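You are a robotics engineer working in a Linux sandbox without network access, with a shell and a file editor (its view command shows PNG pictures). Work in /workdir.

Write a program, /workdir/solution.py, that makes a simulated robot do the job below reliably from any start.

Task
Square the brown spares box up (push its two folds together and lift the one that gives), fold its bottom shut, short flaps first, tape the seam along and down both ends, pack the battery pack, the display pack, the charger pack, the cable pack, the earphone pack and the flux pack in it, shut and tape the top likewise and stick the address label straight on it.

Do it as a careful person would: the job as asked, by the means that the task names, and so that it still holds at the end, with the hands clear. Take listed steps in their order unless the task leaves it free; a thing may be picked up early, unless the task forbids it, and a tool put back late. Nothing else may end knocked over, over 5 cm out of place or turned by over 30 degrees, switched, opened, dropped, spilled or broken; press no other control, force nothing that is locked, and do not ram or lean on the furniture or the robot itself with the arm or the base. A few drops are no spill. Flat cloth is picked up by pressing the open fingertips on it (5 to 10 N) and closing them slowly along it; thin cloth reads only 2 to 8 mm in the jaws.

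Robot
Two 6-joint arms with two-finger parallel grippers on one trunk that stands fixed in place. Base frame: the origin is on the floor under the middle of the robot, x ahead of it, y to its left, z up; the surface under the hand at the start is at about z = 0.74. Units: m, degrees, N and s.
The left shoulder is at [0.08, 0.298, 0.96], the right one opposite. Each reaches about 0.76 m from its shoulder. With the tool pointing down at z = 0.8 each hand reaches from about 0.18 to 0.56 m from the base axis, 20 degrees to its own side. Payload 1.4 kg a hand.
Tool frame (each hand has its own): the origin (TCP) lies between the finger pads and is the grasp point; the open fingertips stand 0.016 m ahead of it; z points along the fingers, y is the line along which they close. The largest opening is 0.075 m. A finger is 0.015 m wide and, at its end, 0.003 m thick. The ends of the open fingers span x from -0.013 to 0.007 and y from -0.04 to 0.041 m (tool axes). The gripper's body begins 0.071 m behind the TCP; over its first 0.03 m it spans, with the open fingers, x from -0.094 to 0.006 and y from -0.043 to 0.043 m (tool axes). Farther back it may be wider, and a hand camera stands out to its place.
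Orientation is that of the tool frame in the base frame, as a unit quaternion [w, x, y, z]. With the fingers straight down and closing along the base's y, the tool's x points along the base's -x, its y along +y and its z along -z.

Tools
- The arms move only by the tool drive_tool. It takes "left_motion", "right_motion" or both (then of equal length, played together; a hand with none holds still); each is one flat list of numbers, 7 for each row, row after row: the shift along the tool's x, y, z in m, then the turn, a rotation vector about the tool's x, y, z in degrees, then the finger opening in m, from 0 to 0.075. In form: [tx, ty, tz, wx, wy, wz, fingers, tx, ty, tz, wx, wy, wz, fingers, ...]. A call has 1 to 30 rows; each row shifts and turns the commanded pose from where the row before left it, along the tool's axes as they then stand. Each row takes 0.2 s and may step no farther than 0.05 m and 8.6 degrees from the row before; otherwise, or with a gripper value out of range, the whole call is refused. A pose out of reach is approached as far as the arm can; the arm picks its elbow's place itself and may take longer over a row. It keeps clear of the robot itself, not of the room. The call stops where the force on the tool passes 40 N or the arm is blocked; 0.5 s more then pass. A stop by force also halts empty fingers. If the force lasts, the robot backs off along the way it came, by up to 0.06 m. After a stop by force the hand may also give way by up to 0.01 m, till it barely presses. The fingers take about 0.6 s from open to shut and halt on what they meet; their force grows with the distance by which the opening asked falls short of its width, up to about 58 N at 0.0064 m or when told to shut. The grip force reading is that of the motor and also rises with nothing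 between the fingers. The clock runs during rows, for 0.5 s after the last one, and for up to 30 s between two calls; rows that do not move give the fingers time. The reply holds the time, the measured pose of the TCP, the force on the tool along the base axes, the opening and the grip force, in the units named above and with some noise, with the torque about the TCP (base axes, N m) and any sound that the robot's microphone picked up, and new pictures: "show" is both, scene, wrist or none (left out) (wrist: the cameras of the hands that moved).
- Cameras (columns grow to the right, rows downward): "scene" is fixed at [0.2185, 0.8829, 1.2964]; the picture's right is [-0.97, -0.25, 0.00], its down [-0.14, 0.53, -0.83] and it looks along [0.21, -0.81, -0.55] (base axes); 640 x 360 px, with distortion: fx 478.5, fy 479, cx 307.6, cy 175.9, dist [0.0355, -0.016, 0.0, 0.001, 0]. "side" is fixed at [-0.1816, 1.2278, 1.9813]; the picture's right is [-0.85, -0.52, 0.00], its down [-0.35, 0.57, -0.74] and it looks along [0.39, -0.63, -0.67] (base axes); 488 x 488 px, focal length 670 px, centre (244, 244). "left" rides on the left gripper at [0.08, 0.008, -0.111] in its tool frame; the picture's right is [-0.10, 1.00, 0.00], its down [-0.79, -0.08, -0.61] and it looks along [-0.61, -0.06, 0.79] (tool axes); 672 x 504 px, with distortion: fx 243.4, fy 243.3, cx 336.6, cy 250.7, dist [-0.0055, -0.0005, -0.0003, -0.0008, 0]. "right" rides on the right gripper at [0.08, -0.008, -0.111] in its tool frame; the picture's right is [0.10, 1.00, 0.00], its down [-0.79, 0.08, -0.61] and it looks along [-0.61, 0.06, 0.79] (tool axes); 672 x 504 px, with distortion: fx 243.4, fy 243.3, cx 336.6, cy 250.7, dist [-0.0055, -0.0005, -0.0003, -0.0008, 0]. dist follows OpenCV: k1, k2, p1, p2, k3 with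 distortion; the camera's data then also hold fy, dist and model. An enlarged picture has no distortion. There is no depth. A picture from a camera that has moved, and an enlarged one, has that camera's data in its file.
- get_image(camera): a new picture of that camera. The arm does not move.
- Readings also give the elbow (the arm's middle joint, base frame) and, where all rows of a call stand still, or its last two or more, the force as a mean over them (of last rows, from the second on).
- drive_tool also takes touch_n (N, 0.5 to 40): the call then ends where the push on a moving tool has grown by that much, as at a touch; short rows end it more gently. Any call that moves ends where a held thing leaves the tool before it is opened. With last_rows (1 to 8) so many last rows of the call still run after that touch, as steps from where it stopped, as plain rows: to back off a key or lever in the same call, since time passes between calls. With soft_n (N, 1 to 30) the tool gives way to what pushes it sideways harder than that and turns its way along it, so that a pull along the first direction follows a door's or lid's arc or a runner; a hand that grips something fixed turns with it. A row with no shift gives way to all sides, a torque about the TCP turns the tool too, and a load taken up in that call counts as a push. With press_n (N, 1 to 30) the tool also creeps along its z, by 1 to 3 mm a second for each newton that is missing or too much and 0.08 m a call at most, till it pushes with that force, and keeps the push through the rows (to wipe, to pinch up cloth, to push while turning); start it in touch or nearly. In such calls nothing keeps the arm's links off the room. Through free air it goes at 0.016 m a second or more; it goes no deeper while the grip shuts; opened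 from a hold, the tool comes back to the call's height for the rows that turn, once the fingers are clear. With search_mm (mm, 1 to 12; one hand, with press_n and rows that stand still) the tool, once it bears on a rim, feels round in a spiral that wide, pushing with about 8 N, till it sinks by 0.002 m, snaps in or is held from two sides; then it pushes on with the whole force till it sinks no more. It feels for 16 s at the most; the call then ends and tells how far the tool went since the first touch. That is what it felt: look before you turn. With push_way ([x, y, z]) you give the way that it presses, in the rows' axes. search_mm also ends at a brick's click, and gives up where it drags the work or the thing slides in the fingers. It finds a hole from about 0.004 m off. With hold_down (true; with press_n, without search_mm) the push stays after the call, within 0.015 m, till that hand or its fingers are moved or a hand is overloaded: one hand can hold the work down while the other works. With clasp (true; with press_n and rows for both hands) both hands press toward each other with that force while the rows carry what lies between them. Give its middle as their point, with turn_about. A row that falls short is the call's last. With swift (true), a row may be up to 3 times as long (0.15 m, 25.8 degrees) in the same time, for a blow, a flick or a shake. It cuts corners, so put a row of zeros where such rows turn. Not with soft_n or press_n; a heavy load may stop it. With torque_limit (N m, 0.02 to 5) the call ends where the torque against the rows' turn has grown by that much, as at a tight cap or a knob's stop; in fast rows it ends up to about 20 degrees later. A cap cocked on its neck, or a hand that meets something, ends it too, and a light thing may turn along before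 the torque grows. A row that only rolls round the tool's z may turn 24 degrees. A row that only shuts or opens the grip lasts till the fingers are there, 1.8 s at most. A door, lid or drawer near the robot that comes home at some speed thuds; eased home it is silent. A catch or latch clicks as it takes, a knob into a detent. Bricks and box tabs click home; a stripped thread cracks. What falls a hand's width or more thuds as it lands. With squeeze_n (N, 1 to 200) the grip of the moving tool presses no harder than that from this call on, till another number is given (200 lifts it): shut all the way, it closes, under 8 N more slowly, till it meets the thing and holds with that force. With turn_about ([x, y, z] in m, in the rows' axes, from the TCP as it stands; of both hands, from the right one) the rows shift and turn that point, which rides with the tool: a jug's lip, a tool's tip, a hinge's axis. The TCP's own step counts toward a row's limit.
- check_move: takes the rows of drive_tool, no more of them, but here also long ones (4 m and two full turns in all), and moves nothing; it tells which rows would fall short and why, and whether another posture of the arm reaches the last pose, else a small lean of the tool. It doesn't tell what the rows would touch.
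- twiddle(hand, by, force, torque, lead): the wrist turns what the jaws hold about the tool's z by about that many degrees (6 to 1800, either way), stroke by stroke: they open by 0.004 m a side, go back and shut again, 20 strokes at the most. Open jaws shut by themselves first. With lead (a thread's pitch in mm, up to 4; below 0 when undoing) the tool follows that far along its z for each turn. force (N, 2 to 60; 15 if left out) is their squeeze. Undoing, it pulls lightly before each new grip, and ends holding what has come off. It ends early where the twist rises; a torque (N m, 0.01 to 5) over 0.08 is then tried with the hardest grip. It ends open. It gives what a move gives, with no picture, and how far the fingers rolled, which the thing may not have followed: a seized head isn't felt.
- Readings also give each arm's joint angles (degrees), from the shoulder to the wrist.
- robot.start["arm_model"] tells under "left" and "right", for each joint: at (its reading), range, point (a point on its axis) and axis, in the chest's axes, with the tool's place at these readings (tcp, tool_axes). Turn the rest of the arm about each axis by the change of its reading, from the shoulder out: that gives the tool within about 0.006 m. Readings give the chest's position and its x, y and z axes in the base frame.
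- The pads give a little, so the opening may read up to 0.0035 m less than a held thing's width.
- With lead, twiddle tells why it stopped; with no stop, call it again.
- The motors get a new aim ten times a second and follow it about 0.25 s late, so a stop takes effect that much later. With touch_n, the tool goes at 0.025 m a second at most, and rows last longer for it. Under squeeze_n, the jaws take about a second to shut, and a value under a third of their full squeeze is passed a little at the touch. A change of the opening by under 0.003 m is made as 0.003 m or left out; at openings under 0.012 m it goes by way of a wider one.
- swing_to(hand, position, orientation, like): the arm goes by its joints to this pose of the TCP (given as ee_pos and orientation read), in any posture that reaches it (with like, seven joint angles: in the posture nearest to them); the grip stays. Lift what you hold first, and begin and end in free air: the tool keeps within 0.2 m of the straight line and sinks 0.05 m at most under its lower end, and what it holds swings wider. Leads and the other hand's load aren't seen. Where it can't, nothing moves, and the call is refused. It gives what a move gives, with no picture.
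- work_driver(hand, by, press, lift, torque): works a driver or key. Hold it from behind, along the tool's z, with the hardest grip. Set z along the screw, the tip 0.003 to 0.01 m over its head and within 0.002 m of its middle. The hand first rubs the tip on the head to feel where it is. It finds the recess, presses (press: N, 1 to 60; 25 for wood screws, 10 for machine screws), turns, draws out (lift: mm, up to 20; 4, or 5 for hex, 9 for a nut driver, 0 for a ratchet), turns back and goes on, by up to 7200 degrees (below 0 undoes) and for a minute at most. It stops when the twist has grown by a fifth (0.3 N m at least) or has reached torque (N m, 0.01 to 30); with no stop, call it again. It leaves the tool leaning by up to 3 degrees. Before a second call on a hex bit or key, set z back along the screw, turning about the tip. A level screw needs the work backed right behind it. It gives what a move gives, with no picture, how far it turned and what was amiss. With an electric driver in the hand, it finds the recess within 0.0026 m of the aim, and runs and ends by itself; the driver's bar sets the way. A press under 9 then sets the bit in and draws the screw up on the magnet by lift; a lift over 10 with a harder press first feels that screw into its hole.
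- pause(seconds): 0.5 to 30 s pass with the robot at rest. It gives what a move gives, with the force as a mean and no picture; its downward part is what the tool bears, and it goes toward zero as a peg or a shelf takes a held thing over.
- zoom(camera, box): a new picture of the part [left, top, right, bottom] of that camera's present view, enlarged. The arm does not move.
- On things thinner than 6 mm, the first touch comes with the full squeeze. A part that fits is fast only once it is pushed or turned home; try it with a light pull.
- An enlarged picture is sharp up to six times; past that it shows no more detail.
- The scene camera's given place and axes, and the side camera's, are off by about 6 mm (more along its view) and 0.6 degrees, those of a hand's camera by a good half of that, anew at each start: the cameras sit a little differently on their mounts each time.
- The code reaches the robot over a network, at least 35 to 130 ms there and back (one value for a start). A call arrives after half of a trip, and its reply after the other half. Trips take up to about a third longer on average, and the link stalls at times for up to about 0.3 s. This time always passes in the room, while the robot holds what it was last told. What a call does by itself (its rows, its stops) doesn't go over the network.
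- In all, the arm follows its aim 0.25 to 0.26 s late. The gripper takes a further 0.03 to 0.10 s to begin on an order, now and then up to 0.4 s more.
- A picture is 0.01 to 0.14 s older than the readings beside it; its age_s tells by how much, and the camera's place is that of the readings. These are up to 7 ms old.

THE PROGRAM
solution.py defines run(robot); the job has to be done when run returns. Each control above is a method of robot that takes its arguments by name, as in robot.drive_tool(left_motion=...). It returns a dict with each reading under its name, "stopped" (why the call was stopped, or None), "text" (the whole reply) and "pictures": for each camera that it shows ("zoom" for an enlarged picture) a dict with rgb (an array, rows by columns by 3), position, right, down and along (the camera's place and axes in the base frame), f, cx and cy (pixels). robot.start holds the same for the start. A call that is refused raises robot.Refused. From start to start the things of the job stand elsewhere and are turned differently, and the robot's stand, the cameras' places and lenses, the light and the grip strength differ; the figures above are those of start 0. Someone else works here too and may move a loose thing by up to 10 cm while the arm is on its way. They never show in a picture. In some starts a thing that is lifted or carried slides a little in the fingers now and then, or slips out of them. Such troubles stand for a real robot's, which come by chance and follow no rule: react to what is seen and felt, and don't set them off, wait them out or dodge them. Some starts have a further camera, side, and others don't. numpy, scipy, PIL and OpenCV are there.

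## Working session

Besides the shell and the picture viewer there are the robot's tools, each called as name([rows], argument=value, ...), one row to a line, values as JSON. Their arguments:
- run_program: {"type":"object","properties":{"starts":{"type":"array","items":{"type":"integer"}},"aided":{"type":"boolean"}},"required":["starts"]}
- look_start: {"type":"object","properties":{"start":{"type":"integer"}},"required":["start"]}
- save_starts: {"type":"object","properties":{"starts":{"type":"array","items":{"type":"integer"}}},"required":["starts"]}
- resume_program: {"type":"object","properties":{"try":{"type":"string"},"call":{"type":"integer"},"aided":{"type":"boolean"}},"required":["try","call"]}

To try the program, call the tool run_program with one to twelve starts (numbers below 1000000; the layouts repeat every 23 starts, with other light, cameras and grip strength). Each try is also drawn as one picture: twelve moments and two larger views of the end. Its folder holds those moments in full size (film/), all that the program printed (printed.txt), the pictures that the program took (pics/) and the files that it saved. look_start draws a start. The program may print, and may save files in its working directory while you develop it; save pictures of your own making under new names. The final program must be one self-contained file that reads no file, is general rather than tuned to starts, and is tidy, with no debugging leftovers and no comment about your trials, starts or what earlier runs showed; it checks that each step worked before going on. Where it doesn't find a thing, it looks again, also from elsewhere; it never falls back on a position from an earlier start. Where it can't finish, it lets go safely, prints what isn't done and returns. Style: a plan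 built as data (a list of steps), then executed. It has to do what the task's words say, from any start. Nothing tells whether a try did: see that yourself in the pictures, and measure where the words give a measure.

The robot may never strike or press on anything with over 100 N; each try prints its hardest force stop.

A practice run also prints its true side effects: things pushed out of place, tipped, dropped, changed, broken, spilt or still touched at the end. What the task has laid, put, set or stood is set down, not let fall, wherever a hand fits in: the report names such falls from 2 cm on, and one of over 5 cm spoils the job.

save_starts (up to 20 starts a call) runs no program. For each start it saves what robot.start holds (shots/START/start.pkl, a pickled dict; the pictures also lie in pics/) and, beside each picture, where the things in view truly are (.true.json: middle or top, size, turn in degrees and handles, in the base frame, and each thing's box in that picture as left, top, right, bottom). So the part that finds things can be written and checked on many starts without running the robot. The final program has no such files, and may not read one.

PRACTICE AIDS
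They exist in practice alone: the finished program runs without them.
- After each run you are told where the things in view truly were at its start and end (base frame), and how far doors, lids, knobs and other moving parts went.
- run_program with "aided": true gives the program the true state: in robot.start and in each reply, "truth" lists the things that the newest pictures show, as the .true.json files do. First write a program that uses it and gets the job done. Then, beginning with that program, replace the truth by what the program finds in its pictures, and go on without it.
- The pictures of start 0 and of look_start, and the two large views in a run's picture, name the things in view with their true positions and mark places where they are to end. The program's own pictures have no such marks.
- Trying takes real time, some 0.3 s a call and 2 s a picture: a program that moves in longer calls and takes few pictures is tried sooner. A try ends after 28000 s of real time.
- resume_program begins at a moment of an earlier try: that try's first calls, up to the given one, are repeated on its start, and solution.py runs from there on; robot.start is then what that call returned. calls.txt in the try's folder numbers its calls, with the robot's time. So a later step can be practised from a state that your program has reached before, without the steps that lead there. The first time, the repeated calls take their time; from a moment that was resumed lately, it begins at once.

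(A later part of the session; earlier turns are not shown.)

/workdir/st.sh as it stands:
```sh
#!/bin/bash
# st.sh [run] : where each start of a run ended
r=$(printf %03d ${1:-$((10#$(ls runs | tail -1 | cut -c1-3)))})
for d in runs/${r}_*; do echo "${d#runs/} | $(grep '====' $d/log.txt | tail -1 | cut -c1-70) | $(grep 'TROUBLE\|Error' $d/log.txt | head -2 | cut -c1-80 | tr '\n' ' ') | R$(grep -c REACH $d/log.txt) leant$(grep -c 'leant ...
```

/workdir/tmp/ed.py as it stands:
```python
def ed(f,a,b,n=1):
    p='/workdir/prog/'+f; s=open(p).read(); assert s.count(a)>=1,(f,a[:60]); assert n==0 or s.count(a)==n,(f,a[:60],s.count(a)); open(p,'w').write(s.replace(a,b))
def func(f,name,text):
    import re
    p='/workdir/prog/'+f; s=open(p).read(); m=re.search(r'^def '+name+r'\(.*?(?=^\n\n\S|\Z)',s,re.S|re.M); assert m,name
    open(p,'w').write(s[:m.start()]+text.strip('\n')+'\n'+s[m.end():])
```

run_program(starts=[0,1,2,4,5,9,11,17,20,22], aided=true)

```text
start 0: the program ran to its end; ended at 721 s after 495 calls; force stops 1, the hardest at 40 N; side effects: none; picture: runs/081_start0/film.png
truly, at the start (base frame, m): brown spares box middle [0.38, 0.088, 0.742], turned -88.0 degrees; battery pack middle [0.638, 0.177, 0.751], turned 23.0 degrees; brown spares box inside top [0.337, 0.086, 0.818], turned -88.0 degrees; display pack middle [0.36, 0.274, 0.752], turned -154.0 degrees; charger pack middle [0.541, 0.328, 0.758], turned 38.0 degrees; cable pack middle [0.631, 0.374, 0.754], turned -170.0 degrees; earphone pack middle [0.352, 0.425, 0.755], turned 172.0 degrees; flux pack middle [0.45, 0.366, 0.756], turned -152.0 degrees; address label middle [0.606, -0.405, 0.815], turned -83.0 degrees; brown spares box back bottom flap middle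 [0.3, -0.066, 0.751], turned to 0.0 degrees (shut 90.0, open 0.0); brown spares box back wall middle [0.386, -0.062, 0.751], turned to 178.0 degrees (shut 90.0, open 0.0); brown spares box front bottom flap middle [0.293, 0.084, 0.742], turned to 0.0 degrees (shut 90.0, open 0.0); brown spares box left bottom flap middle [0.296, 0.119, 0.748], turned to 0.0 degrees (shut 90.0, open 0.0); brown spares box left wall middle [0.378, 0.123, 0.748], turned to 2.0 degrees (shut 90.0, open 0.0); brown spares box back top flap middle [0.472, -0.058, 0.751], turned to 0.0 degrees (shut 90.0, open 0.0); brown spares box front top flap middle [0.466, 0.091, 0.742], turned to 0.0 degrees (shut 90.0, open 0.0)
truly, at the end (base frame, m): brown spares box middle [0.388, -0.138, 0.864], turned 9.0 degrees; battery pack middle [0.463, 0.291, 0.751], turned 33.0 degrees; brown spares box inside top [0.377, -0.062, 0.906], turned 9.0 degrees; display pack middle [0.357, 0.524, 0.752], turned 7.0 degrees; charger pack middle [0.541, 0.328, 0.758], turned 38.0 degrees; cable pack middle [0.631, 0.374, 0.754], turned -170.0 degrees; earphone pack middle [0.352, 0.425, 0.755], turned 172.0 degrees; flux pack middle [0.45, 0.366, 0.756], turned -152.0 degrees; address label middle [0.606, -0.405, 0.815], turned -83.0 degrees; brown spares box back wall middle [0.371, 0.015, 0.864], turned to 92.6 degrees (shut 90.0, open 0.0); brown spares box back bottom flap middle [0.377, -0.023, 0.912], turned to 90.4 degrees (shut 90.0, open 0.0); brown spares box front bottom flap middle [0.382, -0.1, 0.912], turned to 90.3 degrees (shut 90.0, open 0.0); brown spares box left bottom flap middle [0.307, -0.075, 0.906], turned to 94.0 degrees (shut 90.0, open 0.0); brown spares box back top flap middle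 [0.371, 0.014, 0.778], turned to 1.1 degrees (shut 90.0, open 0.0); brown spares box left wall middle [0.269, -0.079, 0.864], turned to 87.4 degrees (shut 90.0, open 0.0); brown spares box right bottom flap middle [0.452, -0.049, 0.906], turned to 92.7 degrees (shut 90.0, open 0.0)
truly, parts that move: brown spares box back bottom flap turns from 90 (shut) to 0 (open) degrees: 0 at the start, -1.5 to 90.5 on the way, 90.4 at the end; brown spares box back wall turns from 90 (shut) to 0 (open) degrees: 178 at the start, 45 to 178 on the way, 92.6 at the end; brown spares box front bottom flap turns from 90 (shut) to 0 (open) degrees: 0 at the start, 0 to 90.4 on the way, 90.3 at the end; brown spares box left bottom flap turns from 90 (shut) to 0 (open) degrees: 0 at the start, 0 to 155.9 on the way, 94 at the end; brown spares box left wall turns from 90 (shut) to 0 (open) degrees: 2 at the start, 2 to 135 on the way, 87.4 at the end; brown spares box back top flap turns from 90 (shut) to 0 (open) degrees: 0 at the start, -1.5 to 3.1 on the way, 1.1 at the end; brown spares box front top flap turns from 90 (shut) to 0 (open) degrees: 0 at the start, -0.6 to 9.6 on the way, 1 at the end; brown spares box left top flap turns from 90 (shut) to 0 (open) degrees: 0 at the start, 0 to 1 on the way, 1 at the end
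TROUBLE the box is not to be seen

start 1: the program ran to its end; ended at 1629 s after 1188 calls; force stops 1, the hardest at 50 N; side effects: none; picture: runs/081_start1/film.png
truly, at the start (base frame, m): brown spares box middle [0.335, 0.049, 0.742], turned -59.0 degrees; battery pack middle [0.255, 0.259, 0.751], turned -80.0 degrees; brown spares box inside top [0.299, 0.027, 0.818], turned -59.0 degrees; display pack middle [0.601, 0.361, 0.752], turned -164.0 degrees; charger pack middle [0.236, 0.429, 0.758], turned 9.0 degrees; cable pack middle [0.5, 0.32, 0.754], turned -74.0 degrees; earphone pack middle [0.471, 0.246, 0.755], turned 88.0 degrees; flux pack middle [0.352, 0.361, 0.756], turned 103.0 degrees; address label middle [0.488, -0.451, 0.815], turned -92.0 degrees; brown spares box front bottom flap middle [0.261, 0.004, 0.742], turned to 0.0 degrees (shut 90.0, open 0.0); brown spares box left bottom flap middle [0.246, 0.036, 0.748], turned to 0.0 degrees (shut 90.0, open 0.0); brown spares box back bottom flap middle [0.339, -0.124, 0.751], turned to 0.0 degrees (shut 90.0, open 0.0); brown spares box left wall middle [0.317, 0.079, 0.748], turned to 2.0 degrees (shut 90.0, open 0.0); brown spares box back wall middle [0.413, -0.079, 0.751], turned to 178.0 degrees (shut 90.0, open 0.0); brown spares box left top flap middle [0.387, 0.121, 0.748], turned to 0.0 degrees (shut 90.0, open 0.0); brown spares box front top flap middle [0.409, 0.093, 0.742], turned to 0.0 degrees (shut 90.0, open 0.0)
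truly, at the end (base frame, m): brown spares box middle [0.504, -0.138, 0.79], turned -91.0 degrees; address label middle [0.454, -0.138, 0.84], turned -2.0 degrees; brown spares box right top flap middle [0.425, -0.211, 0.834], turned to 90.3 degrees (shut 90.0, open 0.0); brown spares box back top flap middle [0.388, -0.138, 0.838], turned to 90.3 degrees (shut 90.0, open 0.0); brown spares box right wall middle [0.425, -0.249, 0.79], turned to 89.2 degrees (shut 90.0, open 0.0); brown spares box back wall middle [0.35, -0.137, 0.79], turned to 90.8 degrees (shut 90.0, open 0.0); brown spares box front top flap middle [0.466, -0.137, 0.838], turned to 90.3 degrees (shut 90.0, open 0.0); red tape gun middle [0.454, -0.308, 0.769], turned -12.0 degrees; brown spares box left top flap middle [0.429, -0.064, 0.832], turned to 94.0 degrees (shut 90.0, open 0.0); brown spares box left wall middle [0.429, -0.026, 0.79], turned to 89.2 degrees (shut 90.0, open 0.0); label feeder middle [0.514, -0.452, 0.777], turned -92.0 degrees; yellow scrap tray middle [0.46, 0.525, 0.752], turned -90.0 degrees
truly, parts that move: brown spares box front bottom flap turns from 90 (shut) to 0 (open) degrees: 0 at the start, 0 to 90.4 on the way, 90 at the end; brown spares box left bottom flap turns from 90 (shut) to 0 (open) degrees: 0 at the start, 0 to 155.7 on the way, 91.1 at the end; brown spares box back bottom flap turns from 90 (shut) to 0 (open) degrees: 0 at the start, -1.8 to 90.5 on the way, 90 at the end; brown spares box left wall turns from 90 (shut) to 0 (open) degrees: 2 at the start, 2 to 135 on the way, 89.2 at the end; brown spares box back wall turns from 90 (shut) to 0 (open) degrees: 178 at the start, 45 to 178 on the way, 90.8 at the end; brown spares box left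 top flap turns from 90 (shut) to 0 (open) degrees: 0 at the start, 0 to 155.1 on the way, 94 at the end; brown spares box front top flap turns from 90 (shut) to 0 (open) degrees: 0 at the start, -7.2 to 90.5 on the way, 90.3 at the end; brown spares box back top flap turns from 90 (shut) to 0 (open) degrees: 0 at the start, -1.2 to 90.5 on the way, 90.3 at the end
TROUBLE the label does not lie flat and straight

start 2: the program ran to its end; ended at 335 s after 185 calls; force stops 0; side effects: none; picture: runs/081_start2/film.png
truly, at the start (base frame, m): brown spares box middle [0.46, 0.017, 0.742], turned -59.0 degrees; battery pack middle [0.386, 0.258, 0.751], turned 99.0 degrees; brown spares box inside top [0.424, -0.005, 0.818], turned -59.0 degrees; display pack middle [0.509, 0.286, 0.752], turned 37.0 degrees; charger pack middle [0.491, 0.414, 0.758], turned 90.0 degrees; cable pack middle [0.645, 0.102, 0.754], turned 43.0 degrees; earphone pack middle [0.701, 0.378, 0.755], turned -84.0 degrees; flux pack middle [0.621, 0.218, 0.756], turned -29.0 degrees; address label middle [0.71, -0.43, 0.815], turned -81.0 degrees; brown spares box left bottom flap middle [0.371, 0.005, 0.748], turned to 0.0 degrees (shut 90.0, open 0.0); brown spares box front bottom flap middle [0.386, -0.027, 0.742], turned to 0.0 degrees (shut 90.0, open 0.0); brown spares box left wall middle [0.442, 0.047, 0.748], turned to 2.0 degrees (shut 90.0, open 0.0); brown spares box back bottom flap middle [0.462, -0.156, 0.751], turned to 0.0 degrees (shut 90.0, open 0.0); brown spares box back wall middle [0.537, -0.112, 0.751], turned to 178.0 degrees (shut 90.0, open 0.0); brown spares box left top flap middle [0.513, 0.089, 0.748], turned to 0.0 degrees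 (shut 90.0, open 0.0); brown spares box front top flap middle [0.534, 0.061, 0.742], turned to 0.0 degrees (shut 90.0, open 0.0)
truly, at the end (base frame, m): brown spares box middle [0.381, 0.06, 0.742], turned -81.0 degrees; battery pack middle [0.355, 0.502, 0.751], turned -176.0 degrees; brown spares box inside top [0.34, 0.054, 0.818], turned -81.0 degrees; display pack middle [0.509, 0.286, 0.752], turned 37.0 degrees; charger pack middle [0.491, 0.414, 0.758], turned 90.0 degrees; cable pack middle [0.392, 0.311, 0.754], turned 56.0 degrees; earphone pack middle [0.701, 0.378, 0.755], turned -84.0 degrees; flux pack middle [0.623, 0.286, 0.756], turned -22.0 degrees; address label middle [0.71, -0.43, 0.815], turned -81.0 degrees; brown spares box left wall middle [0.376, 0.095, 0.748], turned to 2.0 degrees (shut 90.0, open 0.0); brown spares box back wall middle [0.404, -0.088, 0.751], turned to 178.0 degrees (shut 90.0, open 0.0); brown spares box back bottom flap middle [0.319, -0.101, 0.751], turned to 0.5 degrees (shut 90.0, open 0.0); brown spares box left top flap middle [0.457, 0.108, 0.748], turned to 0.0 degrees (shut 90.0, open 0.0); brown spares box left bottom flap middle [0.295, 0.083, 0.748], turned to 0.0 degrees (shut 90.0, open 0.0); brown spares box front top flap middle [0.467, 0.074, 0.742], turned to 0.0 degrees (shut 90.0, open 0.0); brown spares box front bottom flap middle [0.296, 0.047, 0.742], turned to 0.0 degrees (shut 90.0, open 0.0)
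truly, parts that move: brown spares box left bottom flap turns from 90 (shut) to 0 (open) degrees: 0 at the start, 0 to 0 on the way, 0 at the end; brown spares box front bottom flap turns from 90 (shut) to 0 (open) degrees: 0 at the start, 0 to 0 on the way, 0 at the end; brown spares box left wall turns from 90 (shut) to 0 (open) degrees: 2 at the start, 2 to 2 on the way, 2 at the end; brown spares box back bottom flap turns from 90 (shut) to 0 (open) degrees: 0 at the start, 0 to 0.5 on the way, 0.5 at the end; brown spares box back wall turns from 90 (shut) to 0 (open) degrees: 178 at the start, 178 to 178 on the way, 178 at the end; brown spares box left top flap turns from 90 (shut) to 0 (open) degrees: 0 at the start, 0 to 0 on the way, 0 at the end; brown spares box front top flap turns from 90 (shut) to 0 (open) degrees: 0 at the start, 0 to 0 on the way, 0 at the end; brown spares box back top flap turns from 90 (shut) to 0 (open) degrees: 0 at the start, 0 to 0 on the way, 0 at the end
TROUBLE the flat box does not slide

start 4: the program ran to its end; ended at 350 s after 246 calls; force stops 0; side effects: none; picture: runs/081_start4/film.png
truly, at the start (base frame, m): brown spares box middle [0.382, 0.133, 0.742], turned -104.0 degrees; battery pack middle [0.545, 0.422, 0.751], turned -47.0 degrees; brown spares box inside top [0.341, 0.143, 0.818], turned -104.0 degrees; display pack middle [0.347, 0.518, 0.752], turned -171.0 degrees; charger pack middle [0.456, 0.303, 0.758], turned 53.0 degrees; cable pack middle [0.412, 0.406, 0.754], turned -86.0 degrees; earphone pack middle [0.24, 0.371, 0.755], turned 69.0 degrees; flux pack middle [0.331, 0.329, 0.756], turned -90.0 degrees; address label middle [0.613, -0.255, 0.815], turned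 -118.0 degrees; brown spares box back bottom flap middle [0.262, 0.007, 0.751], turned to 0.0 degrees (shut 90.0, open 0.0); brown spares box back wall middle [0.346, -0.013, 0.751], turned to 178.0 degrees (shut 90.0, open 0.0); brown spares box front bottom flap middle [0.298, 0.153, 0.742], turned to 0.0 degrees (shut 90.0, open 0.0); brown spares box left bottom flap middle [0.31, 0.186, 0.748], turned to 0.0 degrees (shut 90.0, open 0.0); brown spares box back top flap middle [0.43, -0.034, 0.751], turned to 0.0 degrees (shut 90.0, open 0.0); brown spares box left wall middle [0.39, 0.167, 0.748], turned to 2.0 degrees (shut 90.0, open 0.0); brown spares box front top flap middle [0.466, 0.112, 0.742], turned to 0.0 degrees (shut 90.0, open 0.0)
truly, at the end (base frame, m): brown spares box middle [0.36, 0.124, 0.742], turned -88.0 degrees; battery pack middle [0.545, 0.422, 0.751], turned -47.0 degrees; display pack middle [0.347, 0.518, 0.752], turned -171.0 degrees; charger pack middle [0.319, 0.416, 0.758], turned 174.0 degrees; cable pack middle [0.412, 0.406, 0.754], turned -86.0 degrees; earphone pack middle [0.24, 0.371, 0.755], turned 69.0 degrees; flux pack middle [0.256, 0.481, 0.756], turned 13.0 degrees; address label middle [0.613, -0.255, 0.815], turned -118.0 degrees; brown spares box back wall middle [0.36, 0.131, 0.895], turned to 87.6 degrees (shut 90.0, open 0.0); brown spares box back top flap middle [0.446, 0.134, 0.895], turned to 0.0 degrees (shut 90.0, open 0.0); red tape gun middle [0.366, -0.208, 0.769], turned -3.0 degrees; brown spares box back bottom flap middle [0.274, 0.128, 0.895], turned to 0.0 degrees (shut 90.0, open 0.0); brown spares box left wall middle [0.356, 0.239, 0.819], turned to 92.4 degrees (shut 90.0, open 0.0);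 brown spares box left top flap middle [0.439, 0.242, 0.819], turned to -0.0 degrees (shut 90.0, open 0.0); brown spares box right wall middle [0.364, 0.016, 0.819], turned to 92.4 degrees (shut 90.0, open 0.0); brown spares box right bottom flap middle [0.282, 0.013, 0.819], turned to -0.0 degrees (shut 90.0, open 0.0)
truly, parts that move: brown spares box back bottom flap turns from 90 (shut) to 0 (open) degrees: 0 at the start, 0 to 0 on the way, 0 at the end; brown spares box back wall turns from 90 (shut) to 0 (open) degrees: 178 at the start, 45 to 178 on the way, 87.6 at the end; brown spares box front bottom flap turns from 90 (shut) to 0 (open) degrees: 0 at the start, 0 to 0.2 on the way, 0.2 at the end; brown spares box left bottom flap turns from 90 (shut) to 0 (open) degrees: 0 at the start, 0 to 0 on the way, -0 at the end; brown spares box back top flap turns from 90 (shut) to 0 (open) degrees: 0 at the start, 0 to 0 on the way, 0 at the end; brown spares box left wall turns from 90 (shut) to 0 (open) degrees: 2 at the start, 2 to 135 on the way, 92.4 at the end; brown spares box front top flap turns from 90 (shut) to 0 (open) degrees: 0 at the start, 0 to 0.4 on the way, 0.4 at the end; brown spares box left top flap turns from 90 (shut) to 0 (open) degrees: 0 at the start, 0 to 0 on the way, -0 at the end
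TROUBLE the box is not to be seen

start 5: the program ran to its end; ended at 344 s after 243 calls; force stops 0; side effects: none; picture: runs/081_start5/film.png
truly, at the start (base frame, m): brown spares box middle [0.396, 0.024, 0.742], turned -79.0 degrees; battery pack middle [0.428, 0.411, 0.751], turned 71.0 degrees; brown spares box inside top [0.355, 0.015, 0.818], turned -79.0 degrees; display pack middle [0.687, 0.363, 0.752], turned -155.0 degrees; charger pack middle [0.47, 0.286, 0.758], turned 73.0 degrees; cable pack middle [0.61, 0.091, 0.754], turned -122.0 degrees; earphone pack middle [0.365, 0.2, 0.755], turned -68.0 degrees; flux pack middle [0.662, 0.238, 0.756], turned -99.0 degrees; address label middle [0.593, -0.452, 0.815], turned -92.0 degrees; brown spares box front bottom flap middle [0.312, 0.007, 0.742], turned to 0.0 degrees (shut 90.0, open 0.0); brown spares box back bottom flap middle [0.341, -0.14, 0.751], turned to 0.0 degrees (shut 90.0, open 0.0); brown spares box left bottom flap middle [0.309, 0.042, 0.748], turned to 0.0 degrees (shut 90.0, open 0.0); brown spares box left wall middle [0.39, 0.058, 0.748], turned to 2.0 degrees (shut 90.0, open 0.0); brown spares box back wall middle [0.425, -0.124, 0.751], turned to 178.0 degrees (shut 90.0, open 0.0); brown spares box left top flap middle [0.47, 0.074, 0.748], turned to 0.0 degrees (shut 90.0, open 0.0); brown spares box front top flap middle [0.481, 0.04, 0.742], turned to 0.0 degrees (shut 90.0, open 0.0)
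truly, at the end (base frame, m): brown spares box middle [0.457, 0.005, 0.742], turned -77.0 degrees; battery pack middle [0.428, 0.411, 0.751], turned 71.0 degrees; display pack middle [0.687, 0.363, 0.752], turned -155.0 degrees; charger pack middle [0.47, 0.286, 0.758], turned 73.0 degrees; cable pack middle [0.365, 0.305, 0.754], turned -101.0 degrees; earphone pack middle [0.349, 0.498, 0.755], turned 3.0 degrees; flux pack middle [0.495, 0.35, 0.756], turned -88.0 degrees; address label middle [0.593, -0.452, 0.815], turned -92.0 degrees; brown spares box back bottom flap middle [0.372, -0.008, 0.895], turned to 0.1 degrees (shut 90.0, open 0.0); brown spares box back wall middle [0.456, 0.011, 0.895], turned to 87.6 degrees (shut 90.0, open 0.0); brown spares box back top flap middle [0.54, 0.03, 0.895], turned to 0.0 degrees (shut 90.0, open 0.0); brown spares box right bottom flap middle [0.401, -0.119, 0.819], turned to -0.0 degrees (shut 90.0, open 0.0); brown spares box right wall middle [0.482, -0.101, 0.819], turned to 92.4 degrees (shut 90.0, open 0.0); brown spares box right top flap middle [0.562, -0.083, 0.819], turned to -0.0 degrees (shut 90.0, open 0.0); brown spares box left wall middle [0.432, 0.117, 0.819], turned to 92.4 degrees (shut 90.0, open 0.0); brown spares box left bottom flap middle [0.352, 0.099, 0.819], turned to 0.0 degrees (shut 90.0, open 0.0)
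truly, parts that move: brown spares box front bottom flap turns from 90 (shut) to 0 (open) degrees: 0 at the start, 0 to 0 on the way, 0 at the end; brown spares box back bottom flap turns from 90 (shut) to 0 (open) degrees: 0 at the start, 0 to 0.1 on the way, 0.1 at the end; brown spares box left bottom flap turns from 90 (shut) to 0 (open) degrees: 0 at the start, 0 to 0 on the way, 0 at the end; brown spares box left wall turns from 90 (shut) to 0 (open) degrees: 2 at the start, 2 to 135 on the way, 92.4 at the end; brown spares box back wall turns from 90 (shut) to 0 (open) degrees: 178 at the start, 45 to 178 on the way, 87.6 at the end; brown spares box left top flap turns from 90 (shut) to 0 (open) degrees: 0 at the start, 0 to 0 on the way, 0 at the end; brown spares box front top flap turns from 90 (shut) to 0 (open) degrees: 0 at the start, 0 to 0 on the way, 0 at the end; brown spares box back top flap turns from 90 (shut) to 0 (open) degrees: 0 at the start, 0 to 0 on the way, 0 at the end
TROUBLE the box is not to be seen

start 9: the program ran to its end; ended at 294 s after 206 calls; force stops 0; side effects: none; picture: runs/081_start9/film.png
truly, at the start (base frame, m): brown spares box middle [0.521, 0.133, 0.742], turned -98.0 degrees; battery pack middle [0.43, 0.491, 0.751], turned -145.0 degrees; brown spares box inside top [0.479, 0.139, 0.818], turned -98.0 degrees; display pack middle [0.71, 0.351, 0.752], turned -107.0 degrees; charger pack middle [0.708, 0.2, 0.758], turned -112.0 degrees; cable pack middle [0.598, 0.474, 0.754], turned 77.0 degrees; earphone pack middle [0.55, 0.312, 0.755], turned 124.0 degrees; flux pack middle [0.502, 0.407, 0.756], turned 96.0 degrees; address label middle [0.657, -0.348, 0.815], turned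 -91.0 degrees; brown spares box back bottom flap middle [0.414, -0.003, 0.751], turned to 0.0 degrees (shut 90.0, open 0.0); brown spares box right bottom flap middle [0.412, -0.038, 0.744], turned to -0.0 degrees (shut 90.0, open 0.0); brown spares box back wall middle [0.499, -0.015, 0.751], turned to 178.0 degrees (shut 90.0, open 0.0); brown spares box front bottom flap middle [0.436, 0.146, 0.742], turned to 0.0 degrees (shut 90.0, open 0.0); brown spares box left bottom flap middle [0.445, 0.18, 0.748], turned to 0.0 degrees (shut 90.0, open 0.0); red tape gun middle [0.514, -0.197, 0.769], turned 1.0 degrees; brown spares box back top flap middle [0.584, -0.028, 0.751], turned to 0.0 degrees (shut 90.0, open 0.0)
truly, at the end (base frame, m): brown spares box middle [0.436, 0.103, 0.742], turned -91.0 degrees; battery pack middle [0.43, 0.491, 0.751], turned -145.0 degrees; display pack middle [0.71, 0.351, 0.752], turned -107.0 degrees; charger pack middle [0.65, 0.291, 0.758], turned -104.0 degrees; cable pack middle [0.598, 0.474, 0.754], turned 77.0 degrees; earphone pack middle [0.552, 0.329, 0.755], turned 120.0 degrees; flux pack middle [0.502, 0.407, 0.756], turned 96.0 degrees; address label middle [0.657, -0.348, 0.815], turned -91.0 degrees; brown spares box back top flap middle [0.522, 0.109, 0.895], turned to 0.0 degrees (shut 90.0, open 0.0); brown spares box back wall middle [0.436, 0.11, 0.895], turned to 87.5 degrees (shut 90.0, open 0.0); brown spares box left top flap middle [0.519, 0.217, 0.819], turned to 1.3 degrees (shut 90.0, open 0.0); brown spares box left wall middle [0.437, 0.219, 0.819], turned to 92.5 degrees (shut 90.0, open 0.0); brown spares box back bottom flap middle [0.349, 0.111, 0.895], turned to 0.0 degrees (shut 90.0,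 open 0.0); brown spares box left bottom flap middle [0.354, 0.219, 0.819], turned to 0.0 degrees (shut 90.0, open 0.0); red tape gun middle [0.514, -0.197, 0.769], turned 1.0 degrees; brown spares box right bottom flap middle [0.352, -0.004, 0.819], turned to 0.0 degrees (shut 90.0, open 0.0)
truly, parts that move: brown spares box back bottom flap turns from 90 (shut) to 0 (open) degrees: 0 at the start, 0 to 0 on the way, 0 at the end; brown spares box right bottom flap turns from 90 (shut) to 0 (open) degrees: -0 at the start, -0 to -0 on the way, 0 at the end; brown spares box back wall turns from 90 (shut) to 0 (open) degrees: 178 at the start, 45 to 178 on the way, 87.5 at the end; brown spares box front bottom flap turns from 90 (shut) to 0 (open) degrees: 0 at the start, 0 to 1 on the way, 1 at the end; brown spares box left bottom flap turns from 90 (shut) to 0 (open) degrees: 0 at the start, 0 to 0 on the way, 0 at the end; brown spares box back top flap turns from 90 (shut) to 0 (open) degrees: 0 at the start, 0 to 0 on the way, 0 at the end; brown spares box right wall turns from 90 (shut) to 0 (open) degrees: 2 at the start, 2 to 135 on the way, 92.5 at the end; brown spares box left wall turns from 90 (shut) to 0 (open) degrees: 2 at the start, 2 to 135 on the way, 92.5 at the end
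TROUBLE the box is not to be seen

start 11: the program ran to its end; ended at 284 s after 207 calls; force stops 0; side effects: none; picture: runs/081_start11/film.png
truly, at the start (base frame, m): brown spares box middle [0.432, 0.141, 0.742], turned -84.0 degrees; battery pack middle [0.613, 0.34, 0.751], turned -77.0 degrees; brown spares box inside top [0.39, 0.136, 0.818], turned -84.0 degrees; display pack middle [0.408, 0.394, 0.752], turned 54.0 degrees; charger pack middle [0.5, 0.326, 0.758], turned 163.0 degrees; cable pack middle [0.614, 0.166, 0.754], turned 94.0 degrees; earphone pack middle [0.711, 0.288, 0.755], turned -20.0 degrees; flux pack middle [0.645, 0.486, 0.756], turned 111.0 degrees; address label middle [0.673, -0.353, 0.815], turned -82.0 degrees; brown spares box back bottom flap middle [0.362, -0.018, 0.751], turned to 0.0 degrees (shut 90.0, open 0.0); brown spares box left bottom flap middle [0.346, 0.167, 0.748], turned to 0.0 degrees (shut 90.0, open 0.0); brown spares box front bottom flap middle [0.346, 0.131, 0.742], turned to 0.0 degrees (shut 90.0, open 0.0); brown spares box left wall middle [0.428, 0.176, 0.748], turned to 2.0 degrees (shut 90.0, open 0.0); brown spares box back wall middle [0.448, -0.008, 0.751], turned to 178.0 degrees (shut 90.0, open 0.0); brown spares box left top flap middle [0.51, 0.185, 0.748], turned to 0.0 degrees (shut 90.0, open 0.0); brown spares box front top flap middle [0.518, 0.15, 0.742], turned to 0.0 degrees (shut 90.0, open 0.0)
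truly, at the end (base frame, m): brown spares box middle [0.436, 0.118, 0.742], turned -83.0 degrees; battery pack middle [0.613, 0.34, 0.751], turned -77.0 degrees; display pack middle [0.408, 0.394, 0.752], turned 54.0 degrees; charger pack middle [0.394, 0.51, 0.758], turned -177.0 degrees; cable pack middle [0.618, 0.285, 0.754], turned 106.0 degrees; earphone pack middle [0.711, 0.288, 0.755], turned -20.0 degrees; flux pack middle [0.645, 0.486, 0.756], turned 111.0 degrees; address label middle [0.673, -0.353, 0.815], turned -82.0 degrees; brown spares box back bottom flap middle [0.35, 0.113, 0.895], turned to 0.0 degrees (shut 90.0, open 0.0); brown spares box back wall middle [0.436, 0.124, 0.895], turned to 87.6 degrees (shut 90.0, open 0.0); brown spares box left bottom flap middle [0.34, 0.222, 0.819], turned to 0.0 degrees (shut 90.0, open 0.0); brown spares box back top flap middle [0.521, 0.135, 0.895], turned to 0.2 degrees (shut 90.0, open 0.0); brown spares box left wall middle [0.422, 0.232, 0.819], turned to 92.4 degrees (shut 90.0, open 0.0); brown spares box left top flap middle [0.504, 0.242, 0.819], turned to 0.0 degrees (shut 90.0, open 0.0); brown spares box right bottom flap middle [0.368, 0.0, 0.819], turned to -0.0 degrees (shut 90.0, open 0.0); brown spares box right wall middle [0.45, 0.01, 0.819], turned to 92.4 degrees (shut 90.0, open 0.0)
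truly, parts that move: brown spares box back bottom flap turns from 90 (shut) to 0 (open) degrees: 0 at the start, 0 to 0 on the way, 0 at the end; brown spares box left bottom flap turns from 90 (shut) to 0 (open) degrees: 0 at the start, 0 to 0 on the way, 0 at the end; brown spares box front bottom flap turns from 90 (shut) to 0 (open) degrees: 0 at the start, 0 to 1.3 on the way, 1.1 at the end; brown spares box left wall turns from 90 (shut) to 0 (open) degrees: 2 at the start, 2 to 135 on the way, 92.4 at the end; brown spares box back wall turns from 90 (shut) to 0 (open) degrees: 178 at the start, 45 to 178 on the way, 87.6 at the end; brown spares box left top flap turns from 90 (shut) to 0 (open) degrees: 0 at the start, 0 to 0 on the way, 0 at the end; brown spares box front top flap turns from 90 (shut) to 0 (open) degrees: 0 at the start, 0 to 1 on the way, 1 at the end; brown spares box back top flap turns from 90 (shut) to 0 (open) degrees: 0 at the start, 0 to 0.2 on the way, 0.2 at the end
TROUBLE the box is not to be seen

start 17: the program ran to its end; ended at 926 s after 680 calls; force stops 0; side effects: none; picture: runs/081_start17/film.png
truly, at the start (base frame, m): brown spares box middle [0.321, 0.142, 0.742], turned -90.0 degrees; battery pack middle [0.205, 0.386, 0.751], turned 101.0 degrees; brown spares box inside top [0.279, 0.142, 0.818], turned -90.0 degrees; display pack middle [0.535, 0.414, 0.752], turned -12.0 degrees; charger pack middle [0.33, 0.335, 0.758], turned -167.0 degrees; cable pack middle [0.312, 0.49, 0.754], turned -54.0 degrees; earphone pack middle [0.505, 0.163, 0.755], turned -76.0 degrees; flux pack middle [0.496, 0.296, 0.756], turned -151.0 degrees; address label middle [0.473, -0.356, 0.815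], turned -89.0 degrees; brown spares box back bottom flap middle [0.234, -0.008, 0.751], turned to 0.0 degrees (shut 90.0, open 0.0); brown spares box back wall middle [0.32, -0.008, 0.751], turned to 178.0 degrees (shut 90.0, open 0.0); brown spares box front bottom flap middle [0.234, 0.142, 0.742], turned to 0.0 degrees (shut 90.0, open 0.0); brown spares box back top flap middle [0.407, -0.009, 0.751], turned to 0.0 degrees (shut 90.0, open 0.0); brown spares box left bottom flap middle [0.238, 0.177, 0.748], turned to 0.0 degrees (shut 90.0, open 0.0); brown spares box left wall middle [0.321, 0.177, 0.748], turned to 2.0 degrees (shut 90.0, open 0.0); brown spares box front top flap middle [0.407, 0.141, 0.742], turned to 0.0 degrees (shut 90.0, open 0.0)
truly, at the end (base frame, m): brown spares box middle [0.438, 0.034, 0.79], turned -40.0 degrees; battery pack middle [0.205, 0.386, 0.751], turned 101.0 degrees; display pack middle [0.535, 0.414, 0.752], turned -12.0 degrees; charger pack middle [0.294, 0.395, 0.758], turned -8.0 degrees; cable pack middle [0.312, 0.49, 0.754], turned -54.0 degrees; earphone pack middle [0.548, 0.325, 0.755], turned 2.0 degrees; flux pack middle [0.455, 0.386, 0.756], turned -108.0 degrees; address label middle [0.473, -0.356, 0.815], turned -89.0 degrees; brown spares box back top flap middle [0.345, -0.088, 0.876], turned to 0.5 degrees (shut 90.0, open 0.0); red tape gun middle [0.31, -0.199, 0.769], turned -51.0 degrees; brown spares box back wall middle [0.345, -0.089, 0.79], turned to 92.5 degrees (shut 90.0, open 0.0); brown spares box right top flap middle [0.478, -0.099, 0.872], turned to -0.0 degrees (shut 90.0, open 0.0); label feeder middle [0.499, -0.355, 0.777], turned -89.0 degrees; brown spares box right wall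 middle [0.478, -0.099, 0.79], turned to 87.5 degrees (shut 90.0, open 0.0); brown spares box left top flap middle [0.305, 0.044, 0.872], turned to 0.0 degrees (shut 90.0, open 0.0); brown spares box back bottom flap middle [0.369, -0.059, 0.742], turned to 90.3 degrees (shut 90.0, open 0.0)
truly, parts that move: brown spares box back bottom flap turns from 90 (shut) to 0 (open) degrees: 0 at the start, -3.4 to 90.3 on the way, 90.3 at the end; brown spares box back wall turns from 90 (shut) to 0 (open) degrees: 178 at the start, 45 to 178 on the way, 92.5 at the end; brown spares box front bottom flap turns from 90 (shut) to 0 (open) degrees: 0 at the start, 0 to 90.5 on the way, 90.3 at the end; brown spares box back top flap turns from 90 (shut) to 0 (open) degrees: 0 at the start, -0.9 to 3.2 on the way, 0.5 at the end; brown spares box left bottom flap turns from 90 (shut) to 0 (open) degrees: 0 at the start, 0 to 157.6 on the way, 92.2 at the end; brown spares box left wall turns from 90 (shut) to 0 (open) degrees: 2 at the start, 2 to 135 on the way, 87.5 at the end; brown spares box front top flap turns from 90 (shut) to 0 (open) degrees: 0 at the start, -0.5 to 4.4 on the way, 1 at the end; brown spares box left top flap turns from 90 (shut) to 0 (open) degrees: 0 at the start, 0 to 0 on the way, 0 at the end
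TROUBLE the battery pack does not stay in the hand

start 20: the program ran to its end; ended at 421 s after 317 calls; force stops 0; side effects: none; picture: runs/081_start20/film.png
truly, at the start (base frame, m): battery pack middle [0.302, 0.26, 0.751], turned -49.0 degrees; brown spares box inside top [0.263, 0.035, 0.818], turned -11.0 degrees; display pack middle [0.232, 0.398, 0.752], turned 173.0 degrees; charger pack middle [0.42, 0.289, 0.758], turned -93.0 degrees; cable pack middle [0.604, 0.397, 0.754], turned -44.0 degrees; earphone pack middle [0.308, 0.47, 0.755], turned -89.0 degrees; flux pack middle [0.375, 0.364, 0.756], turned 156.0 degrees; address label middle [0.313, -0.404, 0.815], turned -88.0 degrees; brown spares box left bottom flap middle [0.221, 0.002, 0.748], turned to 0.0 degrees (shut 90.0, open 0.0); brown spares box front bottom flap middle [0.255, -0.009, 0.742], turned to 0.0 degrees (shut 90.0, open 0.0); brown spares box left wall middle [0.237, 0.083, 0.748], turned to 2.0 degrees (shut 90.0, open 0.0); brown spares box back bottom flap middle [0.402, -0.037, 0.751], turned to 0.0 degrees (shut 90.0, open 0.0); brown spares box back wall middle [0.418, 0.048, 0.751], turned to 178.0 degrees (shut 90.0, open 0.0); brown spares box left top flap middle [0.252, 0.164, 0.748], turned to 0.0 degrees (shut 90.0, open 0.0); brown spares box front top flap middle [0.287, 0.161, 0.742], turned to 0.0 degrees (shut 90.0, open 0.0); brown spares box back top flap middle [0.435, 0.133, 0.751], turned to 0.0 degrees (shut 90.0, open 0.0)
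truly, at the end (base frame, m): brown spares box middle [0.45, 0.018, 0.742], turned -78.0 degrees; battery pack middle [0.295, 0.55, 0.751], turned 15.0 degrees; brown spares box inside top [0.409, 0.009, 0.818], turned -78.0 degrees; display pack middle [0.232, 0.398, 0.752], turned 173.0 degrees; charger pack middle [0.406, 0.452, 0.758], turned -8.0 degrees; cable pack middle [0.604, 0.397, 0.754], turned -44.0 degrees; earphone pack middle [0.308, 0.47, 0.755], turned -89.0 degrees; flux pack middle [0.375, 0.364, 0.756], turned 156.0 degrees; address label middle [0.313, -0.404, 0.815], turned -88.0 degrees; brown spares box back bottom flap middle [0.365, 0.006, 0.895], turned to 0.4 degrees (shut 90.0, open 0.0); brown spares box right bottom flap middle [0.392, -0.105, 0.819], turned to -0.1 degrees (shut 90.0, open 0.0); brown spares box back wall middle [0.449, 0.024, 0.895], turned to 87.7 degrees (shut 90.0, open 0.0); brown spares box right wall middle [0.472, -0.089, 0.819], turned to 92.3 degrees (shut 90.0, open 0.0); red tape gun middle [0.395, -0.229, 0.769], turned -6.0 degrees; brown spares box back top flap middle [0.534, 0.042, 0.895], turned to 0.1 degrees (shut 90.0, open 0.0); brown spares box right top flap middle [0.553, -0.072, 0.819], turned to 0.2 degrees (shut 90.0, open 0.0)
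truly, parts that move: brown spares box left bottom flap turns from 90 (shut) to 0 (open) degrees: 0 at the start, 0 to 0.3 on the way, 0.3 at the end; brown spares box front bottom flap turns from 90 (shut) to 0 (open) degrees: 0 at the start, -0.1 to 0.1 on the way, 0.1 at the end; brown spares box left wall turns from 90 (shut) to 0 (open) degrees: 2 at the start, 2 to 135 on the way, 92.3 at the end; brown spares box back bottom flap turns from 90 (shut) to 0 (open) degrees: 0 at the start, 0 to 0.5 on the way, 0.4 at the end; brown spares box back wall turns from 90 (shut) to 0 (open) degrees: 178 at the start, 45 to 178 on the way, 87.7 at the end; brown spares box left top flap turns from 90 (shut) to 0 (open) degrees: 0 at the start, 0 to 0.4 on the way, 0.1 at the end; brown spares box front top flap turns from 90 (shut) to 0 (open) degrees: 0 at the start, 0 to 0.2 on the way, 0.2 at the end; brown spares box back top flap turns from 90 (shut) to 0 (open) degrees: 0 at the start, 0 to 0.1 on the way, 0.1 at the end
TROUBLE the box is not to be seen

start 22: the program ran to its end; ended at 400 s after 260 calls; force stops 0; side effects: none; picture: runs/081_start22/film.png
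truly, at the start (base frame, m): brown spares box middle [0.46, 0.005, 0.742], turned -90.0 degrees; battery pack middle [0.604, 0.322, 0.751], turned 67.0 degrees; brown spares box inside top [0.418, 0.005, 0.818], turned -90.0 degrees; display pack middle [0.375, 0.304, 0.752], turned 9.0 degrees; charger pack middle [0.541, 0.175, 0.758], turned -10.0 degrees; cable pack middle [0.619, 0.228, 0.754], turned -87.0 degrees; earphone pack middle [0.63, -0.141, 0.755], turned 52.0 degrees; flux pack middle [0.638, 0.062, 0.756], turned -4.0 degrees; address label middle [0.595, -0.497, 0.815], turned -90.0 degrees; brown spares box back bottom flap middle [0.374, -0.145, 0.751], turned to 0.0 degrees (shut 90.0, open 0.0); brown spares box front bottom flap middle [0.374, 0.005, 0.742], turned to 0.0 degrees (shut 90.0, open 0.0); brown spares box back wall middle [0.46, -0.145, 0.751], turned to 178.0 degrees (shut 90.0, open 0.0); brown spares box left bottom flap middle [0.378, 0.04, 0.748], turned to 0.0 degrees (shut 90.0, open 0.0); brown spares box left wall middle [0.46, 0.04, 0.748], turned to 2.0 degrees (shut 90.0, open 0.0); brown spares box back top flap middle [0.546, -0.145, 0.751], turned to 0.0 degrees (shut 90.0, open 0.0); brown spares box front top flap middle [0.546, 0.005, 0.742], turned to 0.0 degrees (shut 90.0, open 0.0)
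truly, at the end (base frame, m): brown spares box middle [0.399, 0.055, 0.742], turned -94.0 degrees; battery pack middle [0.604, 0.322, 0.751], turned 67.0 degrees; display pack middle [0.375, 0.304, 0.752], turned 9.0 degrees; charger pack middle [0.361, 0.488, 0.758], turned -174.0 degrees; cable pack middle [0.345, 0.41, 0.754], turned -10.0 degrees; earphone pack middle [0.696, 0.288, 0.755], turned 88.0 degrees; flux pack middle [0.516, 0.285, 0.756], turned 16.0 degrees; address label middle [0.595, -0.497, 0.815], turned -90.0 degrees; brown spares box right wall middle [0.391, -0.053, 0.819], turned to 92.4 degrees (shut 90.0, open 0.0); brown spares box right bottom flap middle [0.309, -0.047, 0.819], turned to 0.0 degrees (shut 90.0, open 0.0); brown spares box back wall middle [0.399, 0.062, 0.895], turned to 87.6 degrees (shut 90.0, open 0.0); brown spares box right top flap middle [0.473, -0.059, 0.819], turned to 0.0 degrees (shut 90.0, open 0.0); brown spares box back bottom flap middle [0.313, 0.068, 0.895], turned to 0.0 degrees (shut 90.0, open 0.0); brown spares box back top flap middle [0.485, 0.056, 0.895], turned to 0.2 degrees (shut 90.0, open 0.0); brown spares box left wall middle [0.407, 0.17, 0.819], turned to 92.4 degrees (shut 90.0, open 0.0); brown spares box left bottom flap middle [0.325, 0.176, 0.819], turned to 0.0 degrees (shut 90.0, open 0.0)
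truly, parts that move: brown spares box back bottom flap turns from 90 (shut) to 0 (open) degrees: 0 at the start, 0 to 0 on the way, 0 at the end; brown spares box front bottom flap turns from 90 (shut) to 0 (open) degrees: 0 at the start, 0 to 0.8 on the way, 0.8 at the end; brown spares box back wall turns from 90 (shut) to 0 (open) degrees: 178 at the start, 45 to 178 on the way, 87.6 at the end; brown spares box left bottom flap turns from 90 (shut) to 0 (open) degrees: 0 at the start, 0 to 0 on the way, 0 at the end; brown spares box left wall turns from 90 (shut) to 0 (open) degrees: 2 at the start, 2 to 135 on the way, 92.4 at the end; brown spares box back top flap turns from 90 (shut) to 0 (open) degrees: 0 at the start, 0 to 0.2 on the way, 0.2 at the end; brown spares box front top flap turns from 90 (shut) to 0 (open) degrees: 0 at the start, 0 to 0.1 on the way, 0.1 at the end; brown spares box right top flap turns from 90 (shut) to 0 (open) degrees: -0 at the start, -0 to -0 on the way, 0 at the end
TROUBLE the box is not to be seen
```

```bash
cd /workdir; ./st.sh 81; for s in 4 9 22 1 17; do echo "## $s"; sed -n '/==== 4 /,/==== 5 /p' runs/081_start$s/log.txt | grep -v "standing\|====\|TROUB" | head -15 | sed 's/ g 0$//; s/T: c=[^f]*//; s/tip \[[^]]*\]//' | cut -c1-100 | paste - - - ; done
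```

```text
081_start0 | [463] ==== 10 turn the box over  clock 655 | [493] TROUBLE the box is not to be seen  | R8 leant0 stop2 thud0
081_start1 | [1149] ==== 26 smooth the label down  clock 1570 | [1186] TROUBLE the label does not lie flat and straight  | R0 leant0 stop3 thud0
081_start11 | [160] ==== 4 stand it bottom up  clock 231.8 | [205] TROUBLE the box is not to be seen  | R0 leant0 stop0 thud0
081_start17 | [587] ==== 12 pack the battery pack  clock 771.4 | [678] TROUBLE the battery pack does not stay in the hand  | R0 leant0 stop1 thud0
081_start2 | [129] ==== 3 square the box up  clock 250.4 | [183] TROUBLE the flat box does not slide  | R0 leant0 stop0 thud0
081_start20 | [271] ==== 4 stand it bottom up  clock 375.7 | [315] TROUBLE the box is not to be seen  | R0 leant0 stop0 thud0
081_start22 | [214] ==== 4 stand it bottom up  clock 355.9 | [258] TROUBLE the box is not to be seen  | R0 leant0 stop0 thud0
081_start4 | [199] ==== 4 stand it bottom up  clock 301.9 | [244] TROUBLE the box is not to be seen  | R0 leant0 stop0 thud0
081_start5 | [197] ==== 4 stand it bottom up  clock 295.7 | [241] TROUBLE the box is not to be seen  | R0 leant0 stop0 thud0
081_start9 | [160] ==== 4 stand it bottom up  clock 243.4 | [204] TROUBLE the box is not to be seen  | R0 leant0 stop0 thud0
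## 4
[203] clasp l  e [-6 -4 1] F (1.6 7.4 -2.4)	[203] clasp r  e [1 3 3] F (0.4 -6.6 2.2)	[205]  front=[0.351, 0.143, 0.743] yaw=-87.0 tilt=1 th=[98.9] 
[206] 0.04 l  e [-9 -12 2] F (0.2 2.4 -2.3)	[206] 0.04 r  e [-3 22 17] F (0.1 -0.9 -2.9)	[208] up front=[0.359, 0.124, 0.766] yaw=-88.0 tilt=13 th=[122.6] 
[209] 0.08 l  e [-10 -18 8] F (0.1 0.8 -2.1)	[209] 0.08 r  e [-6 25 18] F (-0.6 0.9 -3.6)	[211] up front=[0.36, 0.124, 0.742] yaw=-88.0 tilt=0 th=[92.5] 
[212] 0.125 l  e [-9 -18 7] F (-0.6 0.5 -2.4)	[212] 0.125 r  e [-6 23 15] F (-0.5 0.5 -3.5)	[214] up front=[0.36, 0.124, 0.742] yaw=-88.0 tilt=0 th=[92.4] 
[217] over front=[0.36, 0.124, 0.742] yaw=-88.0 tilt=0 th=[92.4] 	[220] down front=[0.36, 0.124, 0.742] yaw=-88.0 tilt=0 th=[92.4] 	[225]  front=[0.36, 0.124, 0.742] yaw=-88.0 tilt=0 th=[92.4] 
## 9
[164] clasp l  e [-8 -6 -1] F (1.7 5 -2.4)	[164] clasp r  e [-1 10 12] F (-1.9 -6.3 1.4)	[166]  front=[0.433, 0.1, 0.747] yaw=-86.0 tilt=2 th=[118.0] 
[167] 0.04 l  e [-5 -7 -2] F (-0.1 4.1 -3.4)	[167] 0.04 r  e [-4 11 1] F (-0.9 -2.7 -3)	[169] up front=[0.432, 0.099, 0.775] yaw=-88.0 tilt=12 th=[121.7] 
[170] 0.08 l  e [-10 -21 5] F (-0.3 1.3 -3.1)	[170] 0.08 r  e [-4 24 18] F (0 -0.5 -2.1)	[172] up front=[0.436, 0.103, 0.742] yaw=-91.0 tilt=0 th=[91.8] 
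[173] 0.125 l  e [-9 -20 6] F (-0.2 0.1 -2.3)	[173] 0.125 r  e [-7 26 12] F (-0.3 0 -3.1)	[175] up front=[0.436, 0.103, 0.742] yaw=-91.0 tilt=0 th=[91.8] 
[178] over front=[0.436, 0.103, 0.742] yaw=-91.0 tilt=0 th=[91.8] 	[181] down front=[0.436, 0.103, 0.742] yaw=-91.0 tilt=0 th=[91.8] 	[186]  front=[0.436, 0.103, 0.742] yaw=-91.0 tilt=0 th=[92.5] 
## 22
[218] clasp l  e [-2 -0 -3] F (1.7 5 -2.1)	[218] clasp r  e [-2 5 3] F (-3.1 -6.5 1)	[220]  front=[0.396, 0.048, 0.743] yaw=-84.0 tilt=1 th=[107.2] 
[221] 0.04 l  e [0 -1 -4] F (-0.5 2.8 -3.5)	[221] 0.04 r  e [-6 11 5] F (-0.1 -1.7 -2.5)	[223] up front=[0.398, 0.037, 0.777] yaw=-85.0 tilt=9 th=[118.2] 
[224] 0.08 l  e [-0 -2 -4] F (-0.4 1.2 -3.8)	[224] 0.08 r  e [-7 10 2] F (-0.6 -2.3 -2.5)	[226] up front=[0.405, 0.039, 0.814] yaw=-84.0 tilt=12 th=[119.1] 
[227] 0.125 l  e [-2 -12 5] F (-0.2 0.6 -2.7)	[227] 0.125 r  e [-7 18 10] F (-0.2 -1.1 -1.7)	[229] up front=[0.399, 0.055, 0.742] yaw=-94.0 tilt=0 th=[90.1] 
[232] over front=[0.399, 0.055, 0.742] yaw=-94.0 tilt=0 th=[90.1] 	[235] down front=[0.399, 0.055, 0.742] yaw=-94.0 tilt=0 th=[90.1] 	[240]  front=[0.399, 0.055, 0.742] yaw=-94.0 tilt=0 th=[92.4] 
## 1
[151] clasp l  e [-1 -1 0] F (3.4 8.2 -0.6)	[151] clasp r  e [0 1 0] F (-1.4 -6.6 -1.7)	[153]  front=[0.384, 0.059, 0.742] yaw=-89.0 tilt=0 th=[92.4] 
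[154] 0.04 l  e [-1 -1 -1] F (0.4 6.2 -3.6)	[154] 0.04 r  e [2 2 -1] F (-0.6 -5.1 -3.3)	[156] up front=[0.377, 0.053, 0.774] yaw=-88.0 tilt=15 th=[97.3] 
[157] 0.08 l  e [-1 -1 -2] F (-1.2 5.3 -2.7)	[157] 0.08 r  e [0 2 -2] F (0.3 -5.3 -2.7)	[159] up front=[0.357, 0.05, 0.813] yaw=-88.0 tilt=35 th=[99.5] 
[160] 0.125 l  e [-0 -1 -0] F (-0.3 4.1 -2.8)	[160] 0.125 r  e [-1 2 -4] F (0.3 -5.4 -3.7)	[162] up front=[0.334, 0.052, 0.867] yaw=-88.0 tilt=54 th=[99.5] 
[165] over front=[0.351, -0.002, 0.864] yaw=-80.0 tilt=63 th=[97.0] 	[168] down front=[0.333, -0.008, 0.864] yaw=-79.0 tilt=90 th=[95.9] 	[173]  front=[0.332, -0.006, 0.864] yaw=-79.0 tilt=90 th=[95.8] 
## 17
[209] clasp l  e [-2 -4 1] F (2.4 7.7 0.5)	[209] clasp r  e [-1 3 2] F (-2.5 -7.7 -1.3)	[211]  front=[0.364, 0.153, 0.742] yaw=-94.0 tilt=0 th=[92.4] 
[212] 0.04 l  e [-1 -2 1] F (1 6.4 0.6)	[212] 0.04 r  e [-3 3 -2] F (-0.7 -6 -2.7)	[214] up front=[0.359, 0.155, 0.773] yaw=-94.0 tilt=13 th=[92.9] 
[215] 0.08 l  e [-2 -2 -1] F (0 6.5 -2.5)	[215] 0.08 r  e [-2 2 -5] F (-0.1 -5.8 -2.8)	[217] up front=[0.342, 0.158, 0.809] yaw=-93.0 tilt=31 th=[92.9] 
[218] 0.125 l  e [-2 -2 0] F (-0.2 7 -0.4)	[218] 0.125 r  e [-3 1 -9] F (0.4 -6.7 -4.7)	[220] up front=[0.269, 0.16, 0.913] yaw=-94.0 tilt=99 th=[92.9] 
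[223] over front=[0.321, -0.002, 0.887] yaw=-78.0 tilt=87 th=[92.9] 	[226] down front=[0.32, -0.004, 0.864] yaw=-78.0 tilt=90 th=[94.3] 	[231]  front=[0.32, -0.004, 0.864] yaw=-78.0 tilt=90 th=[94.4] 
```

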